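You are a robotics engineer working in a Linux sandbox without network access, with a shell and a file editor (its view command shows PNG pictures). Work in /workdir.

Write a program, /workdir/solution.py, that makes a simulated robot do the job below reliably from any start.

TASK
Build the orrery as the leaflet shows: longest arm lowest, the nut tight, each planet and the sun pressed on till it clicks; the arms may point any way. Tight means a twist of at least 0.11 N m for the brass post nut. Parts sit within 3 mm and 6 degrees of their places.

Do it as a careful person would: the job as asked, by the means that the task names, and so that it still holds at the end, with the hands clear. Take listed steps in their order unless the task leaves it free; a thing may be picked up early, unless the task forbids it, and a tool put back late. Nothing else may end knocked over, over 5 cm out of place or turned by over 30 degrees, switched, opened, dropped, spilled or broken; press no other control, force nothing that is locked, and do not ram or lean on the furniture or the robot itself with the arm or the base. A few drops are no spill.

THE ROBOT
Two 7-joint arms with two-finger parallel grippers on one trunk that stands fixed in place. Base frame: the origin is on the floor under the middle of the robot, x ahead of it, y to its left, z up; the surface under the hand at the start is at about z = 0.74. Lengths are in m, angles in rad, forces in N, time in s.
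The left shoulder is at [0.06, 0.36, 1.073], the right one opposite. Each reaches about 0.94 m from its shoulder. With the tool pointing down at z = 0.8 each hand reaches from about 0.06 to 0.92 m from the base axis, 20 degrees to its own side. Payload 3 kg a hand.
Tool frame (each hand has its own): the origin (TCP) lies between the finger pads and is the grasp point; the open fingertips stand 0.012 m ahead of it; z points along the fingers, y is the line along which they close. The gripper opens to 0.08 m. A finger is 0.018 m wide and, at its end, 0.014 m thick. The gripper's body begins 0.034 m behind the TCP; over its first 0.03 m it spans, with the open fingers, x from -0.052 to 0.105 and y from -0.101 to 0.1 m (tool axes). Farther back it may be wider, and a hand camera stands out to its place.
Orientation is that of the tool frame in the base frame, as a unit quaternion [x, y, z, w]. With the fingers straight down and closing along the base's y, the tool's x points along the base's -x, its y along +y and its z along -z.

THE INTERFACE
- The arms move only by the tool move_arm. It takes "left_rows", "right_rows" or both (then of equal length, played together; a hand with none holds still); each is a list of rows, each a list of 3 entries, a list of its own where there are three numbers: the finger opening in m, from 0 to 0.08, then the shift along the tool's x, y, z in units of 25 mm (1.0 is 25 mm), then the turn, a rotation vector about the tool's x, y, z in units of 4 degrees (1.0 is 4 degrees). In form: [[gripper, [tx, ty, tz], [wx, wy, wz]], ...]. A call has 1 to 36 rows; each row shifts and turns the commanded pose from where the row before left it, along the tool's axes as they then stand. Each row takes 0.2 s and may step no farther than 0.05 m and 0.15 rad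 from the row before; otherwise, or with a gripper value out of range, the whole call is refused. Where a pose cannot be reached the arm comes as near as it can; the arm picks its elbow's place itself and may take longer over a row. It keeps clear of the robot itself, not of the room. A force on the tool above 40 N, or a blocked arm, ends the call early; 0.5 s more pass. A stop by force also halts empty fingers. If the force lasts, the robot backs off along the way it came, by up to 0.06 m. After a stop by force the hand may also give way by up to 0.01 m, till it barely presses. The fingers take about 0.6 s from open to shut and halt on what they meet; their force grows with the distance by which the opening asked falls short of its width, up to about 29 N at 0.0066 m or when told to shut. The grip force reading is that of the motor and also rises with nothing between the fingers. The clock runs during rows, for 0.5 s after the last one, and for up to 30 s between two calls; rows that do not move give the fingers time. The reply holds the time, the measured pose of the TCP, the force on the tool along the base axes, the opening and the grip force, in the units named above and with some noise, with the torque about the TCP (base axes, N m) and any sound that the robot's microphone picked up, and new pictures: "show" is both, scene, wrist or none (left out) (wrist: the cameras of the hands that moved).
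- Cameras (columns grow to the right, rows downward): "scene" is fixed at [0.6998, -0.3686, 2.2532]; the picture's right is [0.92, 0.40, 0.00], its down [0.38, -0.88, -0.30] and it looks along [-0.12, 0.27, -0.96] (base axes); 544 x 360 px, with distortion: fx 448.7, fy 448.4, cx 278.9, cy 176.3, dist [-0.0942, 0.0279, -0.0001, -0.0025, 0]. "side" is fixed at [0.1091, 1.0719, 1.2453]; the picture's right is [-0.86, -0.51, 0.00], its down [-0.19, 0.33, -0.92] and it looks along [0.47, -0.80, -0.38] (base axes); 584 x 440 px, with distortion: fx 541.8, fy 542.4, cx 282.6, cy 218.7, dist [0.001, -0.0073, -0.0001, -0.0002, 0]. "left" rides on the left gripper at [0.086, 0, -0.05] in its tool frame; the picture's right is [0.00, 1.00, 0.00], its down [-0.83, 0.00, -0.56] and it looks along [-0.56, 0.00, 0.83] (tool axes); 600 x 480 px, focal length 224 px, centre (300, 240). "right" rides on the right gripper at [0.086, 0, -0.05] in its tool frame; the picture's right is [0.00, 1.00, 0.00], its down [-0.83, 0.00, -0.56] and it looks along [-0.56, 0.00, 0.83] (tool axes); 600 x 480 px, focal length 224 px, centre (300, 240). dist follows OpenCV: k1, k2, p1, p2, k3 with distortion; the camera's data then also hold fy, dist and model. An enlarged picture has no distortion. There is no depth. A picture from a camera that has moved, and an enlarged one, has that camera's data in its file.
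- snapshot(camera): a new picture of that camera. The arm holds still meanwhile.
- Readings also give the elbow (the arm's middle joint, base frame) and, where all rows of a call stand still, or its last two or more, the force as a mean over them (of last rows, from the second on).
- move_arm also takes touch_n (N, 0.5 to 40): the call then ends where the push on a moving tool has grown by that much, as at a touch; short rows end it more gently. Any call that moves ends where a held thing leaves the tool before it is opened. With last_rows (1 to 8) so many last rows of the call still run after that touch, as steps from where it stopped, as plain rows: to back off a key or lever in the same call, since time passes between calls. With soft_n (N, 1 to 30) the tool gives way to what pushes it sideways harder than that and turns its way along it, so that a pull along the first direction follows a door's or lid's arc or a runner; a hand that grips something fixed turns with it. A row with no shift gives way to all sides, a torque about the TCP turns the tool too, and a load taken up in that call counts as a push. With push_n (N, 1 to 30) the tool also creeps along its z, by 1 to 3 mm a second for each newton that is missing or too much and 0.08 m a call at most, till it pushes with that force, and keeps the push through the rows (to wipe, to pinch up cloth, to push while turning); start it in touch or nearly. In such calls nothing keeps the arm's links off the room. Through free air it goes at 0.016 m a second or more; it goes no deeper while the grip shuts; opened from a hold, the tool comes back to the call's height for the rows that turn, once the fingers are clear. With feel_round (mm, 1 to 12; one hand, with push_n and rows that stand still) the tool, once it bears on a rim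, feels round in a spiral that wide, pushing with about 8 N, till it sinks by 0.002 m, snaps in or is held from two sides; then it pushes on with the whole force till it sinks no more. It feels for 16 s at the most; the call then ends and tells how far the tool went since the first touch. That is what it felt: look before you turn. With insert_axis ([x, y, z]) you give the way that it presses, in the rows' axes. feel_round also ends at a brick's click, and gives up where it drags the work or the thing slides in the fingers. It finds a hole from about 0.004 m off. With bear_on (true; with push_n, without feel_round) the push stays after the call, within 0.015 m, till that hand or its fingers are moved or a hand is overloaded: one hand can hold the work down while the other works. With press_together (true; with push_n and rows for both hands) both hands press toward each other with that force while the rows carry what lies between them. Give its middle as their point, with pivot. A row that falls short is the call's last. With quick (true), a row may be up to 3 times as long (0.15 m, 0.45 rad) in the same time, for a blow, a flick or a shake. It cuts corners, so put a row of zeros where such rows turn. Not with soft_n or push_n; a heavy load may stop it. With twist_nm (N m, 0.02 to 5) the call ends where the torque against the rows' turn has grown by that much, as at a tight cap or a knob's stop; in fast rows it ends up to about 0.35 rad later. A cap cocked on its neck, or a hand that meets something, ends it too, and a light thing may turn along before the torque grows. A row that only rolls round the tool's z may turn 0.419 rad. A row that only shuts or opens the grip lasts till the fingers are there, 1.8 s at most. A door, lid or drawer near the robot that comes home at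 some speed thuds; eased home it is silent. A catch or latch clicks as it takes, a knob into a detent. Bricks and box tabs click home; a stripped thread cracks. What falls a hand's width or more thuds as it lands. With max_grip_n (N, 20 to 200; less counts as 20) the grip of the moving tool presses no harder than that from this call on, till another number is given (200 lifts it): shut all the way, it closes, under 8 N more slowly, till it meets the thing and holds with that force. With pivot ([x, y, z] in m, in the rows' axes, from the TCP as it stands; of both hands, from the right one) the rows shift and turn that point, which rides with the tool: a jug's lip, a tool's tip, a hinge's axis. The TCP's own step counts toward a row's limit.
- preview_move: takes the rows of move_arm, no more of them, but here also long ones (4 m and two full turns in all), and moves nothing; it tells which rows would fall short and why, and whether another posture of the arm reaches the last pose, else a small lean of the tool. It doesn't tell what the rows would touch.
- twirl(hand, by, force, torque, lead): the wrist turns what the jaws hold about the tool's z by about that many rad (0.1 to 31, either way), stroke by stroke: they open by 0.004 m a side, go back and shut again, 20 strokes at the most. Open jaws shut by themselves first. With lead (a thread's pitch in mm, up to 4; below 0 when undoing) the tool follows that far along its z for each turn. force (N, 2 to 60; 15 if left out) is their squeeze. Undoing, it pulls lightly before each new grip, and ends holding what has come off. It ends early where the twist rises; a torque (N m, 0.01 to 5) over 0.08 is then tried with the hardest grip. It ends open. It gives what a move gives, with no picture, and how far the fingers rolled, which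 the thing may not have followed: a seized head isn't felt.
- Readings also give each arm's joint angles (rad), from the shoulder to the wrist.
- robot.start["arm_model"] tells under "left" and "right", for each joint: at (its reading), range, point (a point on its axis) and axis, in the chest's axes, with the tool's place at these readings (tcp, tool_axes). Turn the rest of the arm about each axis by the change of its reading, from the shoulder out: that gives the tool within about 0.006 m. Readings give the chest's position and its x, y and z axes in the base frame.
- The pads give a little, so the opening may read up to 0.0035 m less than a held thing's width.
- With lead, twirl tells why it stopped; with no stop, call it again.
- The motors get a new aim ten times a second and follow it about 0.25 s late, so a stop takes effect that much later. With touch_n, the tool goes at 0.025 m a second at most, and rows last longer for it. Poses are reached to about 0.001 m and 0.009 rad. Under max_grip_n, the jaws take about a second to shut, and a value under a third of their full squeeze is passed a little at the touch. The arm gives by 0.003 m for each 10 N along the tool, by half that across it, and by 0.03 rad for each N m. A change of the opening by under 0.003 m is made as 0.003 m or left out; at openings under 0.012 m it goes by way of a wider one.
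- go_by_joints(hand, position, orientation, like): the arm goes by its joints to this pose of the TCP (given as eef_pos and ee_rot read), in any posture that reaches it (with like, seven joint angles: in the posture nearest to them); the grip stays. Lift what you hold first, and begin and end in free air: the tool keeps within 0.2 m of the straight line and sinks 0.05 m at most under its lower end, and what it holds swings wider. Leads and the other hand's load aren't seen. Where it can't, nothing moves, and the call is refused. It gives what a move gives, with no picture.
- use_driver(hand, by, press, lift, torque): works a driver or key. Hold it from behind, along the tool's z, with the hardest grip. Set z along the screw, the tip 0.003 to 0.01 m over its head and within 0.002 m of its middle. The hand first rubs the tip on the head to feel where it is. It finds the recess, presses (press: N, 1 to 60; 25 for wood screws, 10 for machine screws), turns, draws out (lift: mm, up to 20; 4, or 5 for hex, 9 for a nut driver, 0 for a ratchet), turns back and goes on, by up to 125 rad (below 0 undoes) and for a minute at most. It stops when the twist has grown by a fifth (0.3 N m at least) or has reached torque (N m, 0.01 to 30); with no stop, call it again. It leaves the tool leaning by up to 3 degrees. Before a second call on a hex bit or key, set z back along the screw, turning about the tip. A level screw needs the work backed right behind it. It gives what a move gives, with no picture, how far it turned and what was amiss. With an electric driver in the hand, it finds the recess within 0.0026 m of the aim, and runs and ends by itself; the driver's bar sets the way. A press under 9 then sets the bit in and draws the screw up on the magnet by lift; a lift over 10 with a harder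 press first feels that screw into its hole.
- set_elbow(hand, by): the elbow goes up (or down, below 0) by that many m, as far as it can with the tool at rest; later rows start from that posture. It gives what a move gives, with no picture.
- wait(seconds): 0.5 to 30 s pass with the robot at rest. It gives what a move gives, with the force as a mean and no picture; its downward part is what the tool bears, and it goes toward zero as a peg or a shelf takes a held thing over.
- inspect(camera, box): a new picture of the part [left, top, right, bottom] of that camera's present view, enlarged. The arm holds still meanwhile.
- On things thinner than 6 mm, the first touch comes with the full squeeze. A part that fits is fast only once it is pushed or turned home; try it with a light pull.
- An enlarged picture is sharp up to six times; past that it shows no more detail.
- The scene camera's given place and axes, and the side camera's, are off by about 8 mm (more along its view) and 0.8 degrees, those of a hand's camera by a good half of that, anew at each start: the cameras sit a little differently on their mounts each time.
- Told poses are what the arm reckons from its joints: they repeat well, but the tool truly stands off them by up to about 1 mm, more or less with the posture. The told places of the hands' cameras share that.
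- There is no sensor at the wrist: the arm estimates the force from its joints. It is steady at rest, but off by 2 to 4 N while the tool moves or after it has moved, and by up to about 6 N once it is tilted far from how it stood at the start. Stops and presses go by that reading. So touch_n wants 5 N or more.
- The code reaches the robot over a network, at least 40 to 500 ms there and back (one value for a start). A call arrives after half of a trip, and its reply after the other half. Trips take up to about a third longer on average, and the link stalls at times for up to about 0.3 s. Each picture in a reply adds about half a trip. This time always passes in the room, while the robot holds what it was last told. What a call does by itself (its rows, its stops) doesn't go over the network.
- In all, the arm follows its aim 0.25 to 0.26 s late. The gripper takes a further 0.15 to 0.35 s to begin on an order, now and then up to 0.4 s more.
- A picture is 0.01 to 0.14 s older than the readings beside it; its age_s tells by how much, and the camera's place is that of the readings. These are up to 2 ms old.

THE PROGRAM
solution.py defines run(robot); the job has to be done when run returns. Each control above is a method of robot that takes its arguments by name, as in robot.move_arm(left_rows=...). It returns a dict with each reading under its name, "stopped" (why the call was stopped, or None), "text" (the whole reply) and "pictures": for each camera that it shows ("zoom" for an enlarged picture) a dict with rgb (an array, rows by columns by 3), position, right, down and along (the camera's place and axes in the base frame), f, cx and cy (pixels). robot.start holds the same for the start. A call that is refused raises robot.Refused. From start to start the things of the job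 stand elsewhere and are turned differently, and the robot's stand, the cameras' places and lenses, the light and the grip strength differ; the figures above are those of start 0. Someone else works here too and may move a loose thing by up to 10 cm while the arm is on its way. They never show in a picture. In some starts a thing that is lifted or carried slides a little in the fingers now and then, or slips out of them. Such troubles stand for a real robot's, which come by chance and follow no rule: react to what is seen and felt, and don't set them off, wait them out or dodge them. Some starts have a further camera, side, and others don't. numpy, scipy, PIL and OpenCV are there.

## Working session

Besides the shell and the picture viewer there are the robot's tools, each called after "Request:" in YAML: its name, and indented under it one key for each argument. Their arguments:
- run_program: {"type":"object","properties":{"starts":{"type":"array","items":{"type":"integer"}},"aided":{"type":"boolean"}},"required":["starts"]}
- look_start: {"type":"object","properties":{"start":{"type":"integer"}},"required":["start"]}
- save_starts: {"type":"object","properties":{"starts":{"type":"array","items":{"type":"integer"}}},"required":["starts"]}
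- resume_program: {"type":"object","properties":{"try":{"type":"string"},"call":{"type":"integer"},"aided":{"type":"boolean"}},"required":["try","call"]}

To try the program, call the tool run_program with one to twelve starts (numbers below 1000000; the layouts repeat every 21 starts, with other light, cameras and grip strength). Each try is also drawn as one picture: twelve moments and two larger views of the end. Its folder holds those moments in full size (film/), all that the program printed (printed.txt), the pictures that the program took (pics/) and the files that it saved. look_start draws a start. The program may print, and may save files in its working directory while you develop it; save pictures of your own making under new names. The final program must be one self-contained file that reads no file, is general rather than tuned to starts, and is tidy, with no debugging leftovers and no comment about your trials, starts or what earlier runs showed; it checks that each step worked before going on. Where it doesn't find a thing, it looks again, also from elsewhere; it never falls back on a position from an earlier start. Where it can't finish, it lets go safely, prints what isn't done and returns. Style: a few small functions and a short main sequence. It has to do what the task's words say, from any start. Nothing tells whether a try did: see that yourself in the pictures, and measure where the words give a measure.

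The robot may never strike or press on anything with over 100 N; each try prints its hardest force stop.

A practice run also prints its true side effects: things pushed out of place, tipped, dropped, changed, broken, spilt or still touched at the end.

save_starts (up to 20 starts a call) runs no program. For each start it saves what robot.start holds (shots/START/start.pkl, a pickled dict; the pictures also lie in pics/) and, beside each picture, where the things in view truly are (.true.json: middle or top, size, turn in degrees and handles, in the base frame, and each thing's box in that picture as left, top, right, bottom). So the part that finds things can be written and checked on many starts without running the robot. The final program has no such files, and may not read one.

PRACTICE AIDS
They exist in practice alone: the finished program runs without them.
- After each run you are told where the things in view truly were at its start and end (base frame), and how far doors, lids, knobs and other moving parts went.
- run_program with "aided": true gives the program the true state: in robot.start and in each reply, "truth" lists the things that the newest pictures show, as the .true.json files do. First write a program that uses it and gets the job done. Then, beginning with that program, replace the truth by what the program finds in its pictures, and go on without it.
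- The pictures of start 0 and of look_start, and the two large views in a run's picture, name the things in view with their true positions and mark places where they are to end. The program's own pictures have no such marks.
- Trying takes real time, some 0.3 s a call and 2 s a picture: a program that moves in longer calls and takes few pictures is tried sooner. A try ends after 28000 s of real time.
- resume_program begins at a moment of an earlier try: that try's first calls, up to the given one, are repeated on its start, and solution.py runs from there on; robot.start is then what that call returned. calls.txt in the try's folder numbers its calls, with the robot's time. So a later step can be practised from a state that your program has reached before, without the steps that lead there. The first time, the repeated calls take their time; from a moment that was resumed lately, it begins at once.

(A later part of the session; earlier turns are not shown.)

```bash
cd /workdir && wc -l src/*.py
```

```text
  157 src/10_geometry.py
  195 src/15_things.py
  127 src/20_view.py
  224 src/30_hand.py
   59 src/40_calib.py
  149 src/45_finding.py
  233 src/50_world.py
  149 src/60_planning.py
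  213 src/70_steps.py
   42 src/90_main.py
 1548 total
```

```bash
cd /workdir && cat src/10_geometry.py src/15_things.py src/20_view.py
```

```text
"""Builds the orrery in the leaflet's order: the arms, the nut, the sun, the planets and the ring."""
from contextlib import suppress
from dataclasses import dataclass, field
from functools import cached_property, lru_cache
from itertools import product

import cv2
import numpy as np
from numpy.linalg import inv, norm
from scipy.spatial.transform import Rotation

UP = np.array([0.0, 0.0, 1.0])
TOOL_DOWN = np.diag([-1.0, 1.0, -1.0])
CAMERA_AT = np.array([0.086, 0.0, -0.05])
CAMERA_AXES = np.array([[0.0, -0.8269, -0.5623], [1.0, 0.0, 0.0], [0.0, -0.5623, 0.8269]])
YAWS = np.arange(-180, 180, 15)

TABLE_Z, TRAY_Z = 0.740, 0.749
DIAL_HEIGHT, DIAL_RINGS = 0.019, (0.0647, 0.0446)
COLLAR_HEIGHT, SHOULDER_HEIGHT, POST_HEIGHT = 0.040, 0.129, 0.141
HUB_HEIGHT, SOCKET_HEIGHT, PEG_LENGTH, PIN_LENGTH = 0.011, 0.012, 0.011, 0.0075
NUT_HEIGHT, NUT_PIN_HEIGHT, SUN_RADIUS, SUN_FLAT = 0.030, 0.0405, 0.020, 0.0192
LIKELY, SURE = 0.5, 0.58
TORQUE = 0.2
HOVER, RETREAT, RELEASE, ROD_OPENING = 0.06, 0.045, 0.009, 0.015
# how far the tool is to lean from a part's own axis, so that the hand's camera sees it go on
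LEANS = {"arm": 0, "nut": 35, "sun": 20, "planet": 34, "ring": 10}

# the arm's colour, length and height, the ball's colours and radius, and the way the arm is to point
PLANETS = {"neptune": ("blue", 0.223, 0.118, "blue", 0.0105, 180),
           "uranus": ("teal", 0.199, 0.107, "teal", 0.011, -150),
           "saturn": ("yellow", 0.164, 0.094, "yellow", 0.013, 150),
           "jupiter": ("brown", 0.124, 0.080, "brown cream", 0.016, -150),
           "mars": ("red", 0.098, 0.077, "red", 0.0075, 150),
           "earth": ("green", 0.078, 0.064, "sea shoal shore land", 0.0095, -150),
           "venus": ("white", 0.058, 0.053, "white", 0.009, 0),
           "mercury": ("grey", 0.040, 0.044, "grey", 0.007, 150)}
ORDER = [name + " arm" for name in PLANETS] + ["nut", "sun", *list(PLANETS)[4:], *list(PLANETS)[:4], "ring"]

# logarithms of red over green, of blue over green and of the lightness, against the table's; the lightness's spread
COLOURS = {"table": (0, 0, 0, 0.4), "wood": (0.25, -0.35, 0, 0.4), "paper": (0.06, -0.05, 0.35, 0.25),
           "cloth": (-0.35, 0.41, -0.5, 0.5), "navy": (-0.11, 0.35, -0.9, 0.5), "brass": (0.27, -0.93, -0.2, 0.8),
           "blue": (-0.26, 0.77, -0.45, 0.6), "teal": (-0.7, -0.02, -0.1, 0.5), "yellow": (0.21, -0.78, 0, 0.5),
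           "brown": (0.41, -0.43, -0.3, 0.35), "red": (0.8, -0.2, -0.4, 0.5), "green": (-0.72, -0.52, -0.35, 0.5),
           "white": (0.08, -0.11, 0.25, 0.3), "grey": (0.045, 0.005, -0.22, 0.25), "cream": (0.12, -0.25, 0.25, 0.3),
           "orange": (0.62, -1.18, -0.3, 0.6), "sea": (-0.52, 0.32, -0.5, 0.4), "shoal": (-0.66, 0.17, -0.5, 0.4),
           "shore": (-0.7, -0.2, -0.5, 0.4), "land": (-0.62, -0.45, -0.5, 0.4),
           "glint": (0.1, -0.53, 0.55, 0.25), "dull": (0.21, -0.6, -0.3, 0.5)}
BRASS = "brass glint dull"


class Failed(Exception):
    """A step did not work."""


class NoWay(Failed):
    """A hand cannot get where it should."""


class Missing(Failed):
    """A part cannot be found."""


class Dropped(Failed):
    """The held part has left the fingers."""


# ---------------------------------------------------------------- geometry

def unit(v):
    return v / np.maximum(norm(v, axis=-1, keepdims=True), 1e-12)


def turn(rotvecs):
    w = np.asarray(rotvecs, float)
    return Rotation.from_rotvec(w.reshape(-1, 3).copy()).as_matrix().reshape(w.shape + (3,))


def rotvec(R):
    return Rotation.from_matrix(R).as_rotvec()


def spin(degrees, axis=UP):
    return turn(np.radians(degrees)[..., None] * np.asarray(axis))


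def swing(a, b):
    """The shortest turn that takes direction a to b."""
    axis = np.cross(a, b)
    return turn(unit(axis + 1e-9) * np.arctan2(norm(axis, axis=-1), (a * b).sum(-1))[..., None])


def angle(a, b):
    return np.degrees(np.arccos(np.clip((unit(a) * unit(b)).sum(-1), -1, 1)))


def heading(v):
    return np.degrees(np.arctan2(v[..., 1], v[..., 0]))


def toward(degrees):
    a = np.radians(degrees)
    return np.stack([np.cos(a), np.sin(a), 0 * a], -1)


def tool(yaw, pitch=0.0):
    """Fingers down, the camera facing yaw; a pitch leans the fingertips that way too."""
    return spin(yaw) @ spin(pitch, [0, -1, 0]) @ TOOL_DOWN


def pose(p, R=np.eye(3)):
    """A pose as a 4 x 4 matrix, or a stack of them."""
    p = np.asarray(p, float)
    T = np.zeros(np.broadcast_shapes(p.shape[:-1], R.shape[:-2]) + (4, 4))
    T[..., :3, :3], T[..., :3, 3], T[..., 3, 3] = R, p, 1
    return T


def place(T):
    return T[..., :3, 3]


def axes(T):
    return T[..., :3, :3]


def axis(T):
    return T[..., :3, 2]


def shifted(T, by):
    return pose(place(T) + by, axes(T))


def carried(T, points):
    """Points given in the frame T, in the frame that T is given in."""
    points = np.asarray(points, float)
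    return points @ np.swapaxes(axes(T), -1, -2) + (place(T)[..., None, :] if points.ndim > 1 else place(T))


def nudged(T, x, about):
    """The pose shifted by x[:3] and turned by x[3:] about a point, all in its own frame."""
    R = turn(x[..., 3:])
    return T @ pose(x[..., :3] + about - R @ about, R)


def grid(*values):
    """All combinations of the values, one column each."""
    return [column.ravel() for column in np.meshgrid(*values, indexing="ij")]


def circle(centre, normal, radius, n=32):
    u = unit(np.cross(normal, [0.3, 0.5, 0.8]))
    a = np.linspace(0, 2 * np.pi, n, endpoint=False)[:, None]
    return centre + radius * (np.cos(a) * u + np.sin(a) * np.cross(normal, u))


# ---------------------------------------------------------------- things

@dataclass(eq=False)
class Solid:
    """A ball, a drum about z or a block, by its middle and its half sizes."""
    kind: str
    centre: np.ndarray
    half: np.ndarray
    colour: str = None
    bore: float = 0.0
    turned: np.ndarray = None

    def spread(self, offsets):
        return self.centre + (offsets if self.turned is None else offsets @ self.turned.T)

    def gap(self, points):
        """The distance to the surface, below 0 inside."""
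        d = points - self.centre
        x, y, z = np.moveaxis(abs(d if self.turned is None else d @ self.turned), -1, 0)
        if self.kind == "ball":
            return np.sqrt(x * x + y * y + z * z) - self.half[0]
        if self.kind == "drum":
            r = np.sqrt(x * x + y * y)
            out = [np.maximum(r - self.half[0], self.bore - r if self.bore else -1), z - self.half[2]]
        else:
            out = [x - self.half[0], y - self.half[1], z - self.half[2]]
        return np.sqrt(sum(np.maximum(o, 0) ** 2 for o in out)) + np.minimum(np.maximum.reduce(out), 0)

    def beads(self):
        """Small balls that line the surface from inside, as rows of x, y, z and radius."""
        if self.kind == "ball":
            return np.append(self.centre, self.half[0])[None]
        r = min(self.half.min(), max(0.002, 0.36 * self.half.min()))
        room = self.half - r
        cells = np.column_stack(grid(*[np.linspace(-1, 1, int(np.ceil(h / r)) + 1) for h in room]))
        cells = cells[abs(cells).max(1) == 1]
        if self.kind == "drum":
            cells[:, :2] = unit(cells[:, :2]) * abs(cells[:, :2]).max(1, keepdims=True)
        return np.column_stack([self.spread(cells * room), np.full(len(cells), r)])

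    def probes(self):
        """Where its colour is to show and where not, each as points and a blur; and how much that counts."""
        r = np.sort(self.half)[1]
        if r > 0.03:
            rim = toward(np.arange(0, 360, 12))
            rim /= abs(rim).max(1, keepdims=True) if self.kind == "block" else 1
            return [(self.spread(rim * (self.half + out) + self.half * UP), 0.004) for out in (-0.008, 0.008)], 1
        core, longest = np.zeros((1, 3)), np.eye(3)[self.half.argmax()]
        if self.bore > r / 2:
            core, r = toward(np.arange(0, 360, 30)) * (r + self.bore) / 2, (r - self.bore) / 2
        elif self.half.max() > 2 * r:
            core = np.linspace(-longest, longest, 10) * (self.half.max() - r)
        return [(self.spread(core), 0.5 * r), (self.spread(core), 1.5 * r)], min(r, 0.006) ** 2

    def edges(self, eye):
        """The curves that may show as edges from the eye."""
        d, r, h = eye - self.centre, self.half[0], self.half[2] * UP
        if self.kind == "block":
            return [self.spread(self.half * np.roll(np.linspace([-0.97, y, z], [0.97, y, z], 20), k, 1))
                    for y, z, k in product((-1, 1), (-1, 1), range(3))]
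        if self.kind == "ball":
            k = r * r / (d @ d)
            return [circle(self.centre + k * d, unit(d), r * np.sqrt(1 - k), 64)]
        rims = [circle(self.centre + end, UP, radius) for end in (h, -h) for radius in (r, self.bore) if radius]
        side = np.degrees(np.arccos(min(1, r / norm(d[:2]))))
        return rims + [self.centre + r * toward(heading(d) + a) + np.linspace(-0.8 * h, 0.8 * h, 12)
                       for a in (side, -side)]


def ball(centre, radius, colour=None):
    return Solid("ball", np.array(centre, float), np.full(3, radius), colour)


def drum(bottom, top, radius, colour=None, bore=0.0, x=0.0):
    return Solid("drum", np.array([x, 0, (bottom + top) / 2]), np.array([radius, radius, (top - bottom) / 2]),
                 colour, bore)


def block(low, high, colour=None):
    return Solid("block", np.add(low, high) / 2, abs(np.subtract(high, low)) / 2, colour)


@dataclass(eq=False)
class Thing:
    """Solids in a frame of their own, z up when built; pose is None while its place is not known."""
    name: str
    kind: str
    solids: list
    pose: np.ndarray = None
    fitted: bool = False
    shunned: list = field(default_factory=list)

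    @cached_property
    def beads(self):
        return np.concatenate([solid.beads() for solid in self.solids])

    @cached_property
    def bounds(self):
        reach = np.array([s.half if s.turned is None else abs(s.turned) @ s.half for s in self.solids])
        centres = np.array([s.centre for s in self.solids])
        return block((centres - reach).min(0), (centres + reach).max(0))

    def gap(self, points):
        local = carried(inv(self.pose), points)
        return np.minimum.reduce([solid.gap(local) for solid in self.solids])

    def allows(self, points):
        """Whether the points lie away from where it was looked for in vain."""
        return np.all([norm(points - wrong, axis=-1) > 0.015 for wrong in [np.zeros(3), *self.shunned]], 0)

    def at(self, T):
        return Thing(self.name, self.kind, self.solids, T)


def clearance(beads, things, most=0.03):
    """For each row of beads, how far they stay from the things."""
    gaps = np.full(len(beads), most)
    low, high = (beads[..., :3] - beads[..., 3:]).min(1), (beads[..., :3] + beads[..., 3:]).max(1)
    for thing in things:
        middle, half = carried(thing.pose, thing.bounds.centre), abs(axes(thing.pose)) @ thing.bounds.half + most
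        rows = np.flatnonzero(((low < middle + half) & (high > middle - half)).all(1))
        row, column = np.nonzero((abs(beads[rows, :, :3] - middle) < half + beads[rows, :, 3:]).all(2))
        near = beads[rows[row], column]
        np.minimum.at(gaps, rows[row], thing.gap(near[:, :3]) - near[:, 3])
    return gaps


def in_sight(eyes, points, things, skip=0.0007):
    """Whether nothing lies on the line between each eye and its point."""
    way = eyes - points
    steps = np.minimum(skip + np.linspace(0, 1, 60) ** 1.7 * 0.25, norm(way, axis=1, keepdims=True) - 0.03)
    line = points[..., None, :] + unit(way)[:, None] * steps[..., None]
    return clearance(np.concatenate([line, np.zeros_like(line[..., :1])], 2), things, 0.001) > -0.0002


def beads_at(poses, beads):
    points = carried(poses, beads[:, :3])
    return np.concatenate([points, np.broadcast_to(beads[:, 3:], points.shape[:-1] + (1,))], -1)


def make_parts():
    """The kit's parts by name."""
    parts = [Thing("stand", "stand", [drum(0, DIAL_HEIGHT, 0.075, "navy"), drum(DIAL_HEIGHT, COLLAR_HEIGHT, 0.017),
                                      drum(COLLAR_HEIGHT, SHOULDER_HEIGHT, 0.005),
                                      drum(SHOULDER_HEIGHT, POST_HEIGHT, 0.004)])]
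    for name, (colour, length, height, tints, radius, _) in PLANETS.items():
        parts.append(Thing(name + " arm", "arm", [
            drum(0, HUB_HEIGHT, 0.013, BRASS, 0.0051), block([0.013, -0.005, 0], [length + 0.005, 0.005, 0.004], colour),
            drum(0.004, height - SOCKET_HEIGHT, 0.003, x=length),
            drum(height - SOCKET_HEIGHT, height, 0.0055, BRASS, 0.0021, x=length)]))
        collar = PIN_LENGTH - PEG_LENGTH - radius
        parts.append(Thing(name, "planet", [
            ball([0, 0, 0], radius, tints), drum(collar, 0.001 - radius, 0.004, BRASS),
            drum(collar - PIN_LENGTH + 0.002, collar, 0.002, BRASS), drum(collar - PIN_LENGTH, collar - PIN_LENGTH + 0.002, 0.0014)]
            + [drum(-0.0043, -0.001, 0.016)] * (name == "saturn")))
    parts += [Thing("nut", "nut", [drum(0, NUT_HEIGHT, 0.0108, BRASS), drum(NUT_HEIGHT, NUT_PIN_HEIGHT - 0.001, 0.003, BRASS)]),
              Thing("sun", "sun", [ball([0, 0, 0], SUN_RADIUS, "orange")]),
              Thing("ring", "ring", [drum(-0.002, 0.002, 0.0225, "cream", 0.01335)])]
    return {part.name: part for part in parts}


def make_room(front, wall):
    """The table, the wall beside it and the shelf over it."""
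    return Thing("room", "room", [block([front, wall, 0.6], [front + 0.8, 1.6, TABLE_Z]),
                                  block([-1, wall - 0.3, 0], [2, wall, 2]),
                                  block([front + 0.44, wall, 1.38], [2, 1.6, 2]),
                                  block([front + 0.58, wall, 1.26], [2, 1.6, 2])], np.eye(4))


def make_props():
    """What else lies on the table: a tray on each side, the leaflet and a cloth."""
    props, top = [], TRAY_Z - TABLE_Z
    for name, side in (("left tray", 1), ("right tray", -1)):
        posts = [(-0.1245, 0.06, 0.008), (-0.06, 0.085, 0.008), (0, 0.06, 0.008), (0.055, 0.089, 0.008), (-0.13, 0, 0.004),
                 (0.13, 0, 0.004), (0.13, -0.05, 0.004), (-0.13, -0.1, 0.004), (0.122, 0.074, 0.007 - 0.004 * side)]
        props.append(Thing(name, "tray", [block([-0.159, -0.124, 0], [0.159, 0.124, top], "wood")] + [
            block([x - w, side * y - w, top], [x + w, side * y + w, top + 0.013]) for x, y, w in posts]))
    sheet = Solid("block", np.array([0.0705, 0, 0.133]), np.array([0.1505, 0.21, 0.002]), "paper", turned=spin(-62, [0, 1, 0]))
    return props + [Thing("leaflet", "leaflet", [sheet, block([0.09, -0.21, 0], [0.2, 0.21, 0.17])]),
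                    Thing("cloth", "cloth", [drum(0, 0.06, 0.11, "cloth"), drum(0, 0.035, 0.125), drum(0, 0.085, 0.09)])]


@lru_cache(maxsize=None)
def gripper(millimetres):
    """The gripper at that opening, in the tool's frame, fingers first."""
    w = millimetres / 2000
    fingers = [block([-x, side * w, back], [x, side * (w + thick), front]) for side in (1, -1) for x, thick, back, front
               in ((0.009, 0.015, 0.001, 0.0116), (0.0098, 0.018, -0.012, 0.003), (0.0105, 0.0245, -0.036, -0.010))]
    body = [block([-0.0195, -0.102, -0.06], [0.0195, 0.102, -0.034]), block([-0.024, -0.104, -0.106], [0.024, 0.104, -0.048]),
            block([-0.054, -0.018, -0.084], [-0.02, 0.018, -0.0435]), drum(-0.172, -0.104, 0.047),
            block([-0.03, -0.09, -0.142], [0.03, 0.09, -0.112]), block([0.02, -0.014, -0.1], [0.085, 0.014, -0.07]),
            Solid("block", np.array([0.0905, 0, -0.0645]), np.array([0.0145, 0.0145, 0.0145]), turned=spin(42, [0, 1, 0]))]
    return Thing("gripper", "gripper", fingers + body)


# ---------------------------------------------------------------- pictures

class View:
    """A picture with its camera, and the parts of the robot that may hide something in it."""

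    def __init__(self, picture, hand, depth):
        self.rgb, self.hand, self.blinds = picture["rgb"], hand, hand.body()[1:] + hand.other.body()
        u, _, vt = np.linalg.svd(np.column_stack([picture[k] for k in ("right", "down", "along")]))
        self.told = pose(picture["position"], u @ vt)
        self.tool = self.told @ inv(pose(CAMERA_AT, CAMERA_AXES))
        self.f, self.scale = picture["f"], picture["f"] / depth
        self.centre = np.array([picture["cx"], picture["cy"]]) - 0.5
        self.remount(hand.mount)

    def remount(self, mount):
        """Corrects the camera's told pose by a shift and a turn in its own axes."""
        camera = self.told @ pose(mount[:3], turn(mount[3:]))
        self.eye, self.axes = place(camera), axes(camera)
        return self

    @cached_property
    def tone(self):
        return np.sqrt(cv2.GaussianBlur(self.rgb.astype(np.float32), (0, 0), 0.7) + 4)

    @cached_property
    def shades(self):
        """For each pixel the three figures of COLOURS."""
        red, green, blue = np.moveaxis(np.log(cv2.GaussianBlur(self.rgb.astype(np.float32), (0, 0), 0.8) + 2), 2, 0)
        a, b, light = red - green - self.hand.cast[0], blue - green - self.hand.cast[1], (red + green + blue) / 3
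        ground = np.any([np.hypot(a - COLOURS[k][0], b - COLOURS[k][1]) < 0.045 for k in ("table", "wood")], 0)
        return np.dstack([a, b, light - np.median(light[ground | (ground.mean() < 0.05)])]).astype(np.float32)

    def likeness(self, colours):
        """How like one of the colours each pixel is, from 0 to 1; a paler or deeper shade still counts."""
        total = 0
        for a, b, light, spread in (COLOURS[name] for name in colours.split()):
            depth, (x, y) = np.hypot(a, b), unit(np.array([a + 1e-6, b]))
            scales = np.array([[0.012 + 0.21 * depth], [0.02 + 0.06 * depth], [spread]])
            matrix = np.array([[x, y, 0, -depth], [-y, x, 0, 0], [0, 0, 1, -light]]) / scales
            total += np.exp(-0.5 * (cv2.transform(self.shades, matrix) ** 2).sum(2))
        return np.minimum(total, 1)

    def uncovered(self, things):
        """1 for the pixels that none of the things takes up."""
        mask = np.ones(self.rgb.shape[:2], np.float32)
        for thing in things:
            for solid in thing.solids:
                points = carried(thing.pose, np.concatenate(solid.edges(carried(inv(thing.pose), self.eye))))
                points = points[(points - self.eye) @ self.axes[:, 2] > 0.035]
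                if len(points):
                    hull = cv2.convexHull(np.round(self.pixel(points)).astype(np.int32))
                    cv2.fillConvexPoly(mask, hull, 0)
        return cv2.erode(mask, np.ones((5, 5)))

    def pixel(self, points):
        v = (points - self.eye) @ self.axes
        return self.centre + self.f * v[..., :2] / np.maximum(v[..., 2:], 1e-3)

    def ray(self, pixels):
        d = (np.asarray(pixels, float) - self.centre) / self.f
        return unit(np.concatenate([d, np.ones_like(d[..., :1])], -1) @ self.axes.T)

    def on_level(self, pixels, z):
        d = self.ray(pixels)
        return self.eye + d * (z - self.eye[2]) / d[..., 2:]

    def inside(self, pixels, margin=3):
        return ((pixels > margin) & (pixels < np.array(self.rgb.shape[1::-1]) - 1 - margin)).all(-1)


def sample(image, pixels):
    """The image's values at the pixels, 0 outside it."""
    count = pixels.size // 2
    rows = np.resize(pixels.astype(np.float32), (count // 256 + 1, 256, 2))
    values = cv2.remap(image, rows, None, cv2.INTER_LINEAR).reshape((-1,) + image.shape[2:])
    return values[:count].reshape(pixels.shape[:-1] + image.shape[2:])


def soften(image, sigma):
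    shrink = max(1, int(sigma / 3))
    small = cv2.resize(image, None, fx=1 / shrink, fy=1 / shrink, interpolation=cv2.INTER_AREA)
    return cv2.resize(cv2.GaussianBlur(small, (0, 0), sigma / shrink), image.shape[::-1])


def nearest_edges(view, curve, reach, bright_line=False):
    """Searches across a curve for edges: their pixels, their normals and their strengths."""
    pixels = view.pixel(curve)
    along = unit(np.gradient(pixels, axis=0) + 1e-9)
    across = along[:, ::-1] * [1, -1]
    steps = np.arange(-reach - 2, reach + 2.1, 0.5)
    probes = pixels[:, None] + steps[:, None] * across[:, None]
    profile = sum(sample(view.tone, probes + k * along[:, None]) for k in (-1.5, 0, 1.5)) / 3
    if bright_line:
        strength, steps = (2 * profile[:, 4:-4] - profile[:, :-8] - profile[:, 8:])[..., :2].sum(-1), steps[4:-4]
    else:
        strength, steps = norm(profile[:, 4:] - profile[:, :-4], axis=-1), steps[2:-2]
    before, here, after = strength[:, :-2], strength[:, 1:-1], strength[:, 2:]
    peaks = here * ((here >= before) & (here > after)) * np.exp(-0.5 * (steps[1:-1] / reach) ** 2)
    best = np.arange(len(pixels)), peaks.argmax(1)
    a, b, c = before[best], here[best], after[best]
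    offset = steps[1:-1][best[1]] + 0.25 * np.clip((a - c) / np.minimum(a - 2 * b + c, -1e-6), -1, 1)
    return pixels + offset[:, None] * across, across, np.clip(peaks[best] - 0.2, 0, 1)


def fit_edges(model, guess, spread, reaches, bright_lines=0):
    """Fits model(x), rows of view, curve and weight, to the edges; gives x and the share of matched points."""
    guess, z = np.array(guess, float), np.zeros(len(guess))
    for reach in reaches:
        curves = model(guess + z * spread)
        found = [nearest_edges(view, curve, reach, k < bright_lines) for k, (view, curve, _) in enumerate(curves)]
        edges, normals, strengths = (np.concatenate(column) for column in zip(*found))
        weights = np.concatenate([weight * view.inside(view.pixel(curve), reach + 4) for view, curve, weight in curves])

        def misses(z):
            pixels = np.concatenate([view.pixel(curve) for view, curve, _ in model(guess + z * spread)])
            return ((pixels - edges) * normals).sum(1)

        miss, step = misses(z), np.zeros(len(z))
        slope = np.column_stack([(misses(z + e * 1e-3) - miss) / 1e-3 for e in np.eye(len(z))])
        for k in range(8):
            left = miss + slope @ step
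            w = weights * strengths / (1 + (left / max(0.5, 0.5 * reach * 0.7 ** k)) ** 2)
            step -= np.linalg.solve(slope.T @ (slope * w[:, None]) + np.eye(len(z)), slope.T @ (w * left) + z + step)
        z = z + step
    return guess + z * spread, float(np.average(np.minimum(2 * strengths, 1) * (abs(left) < 1.3), weights=weights + 1e-9))
```

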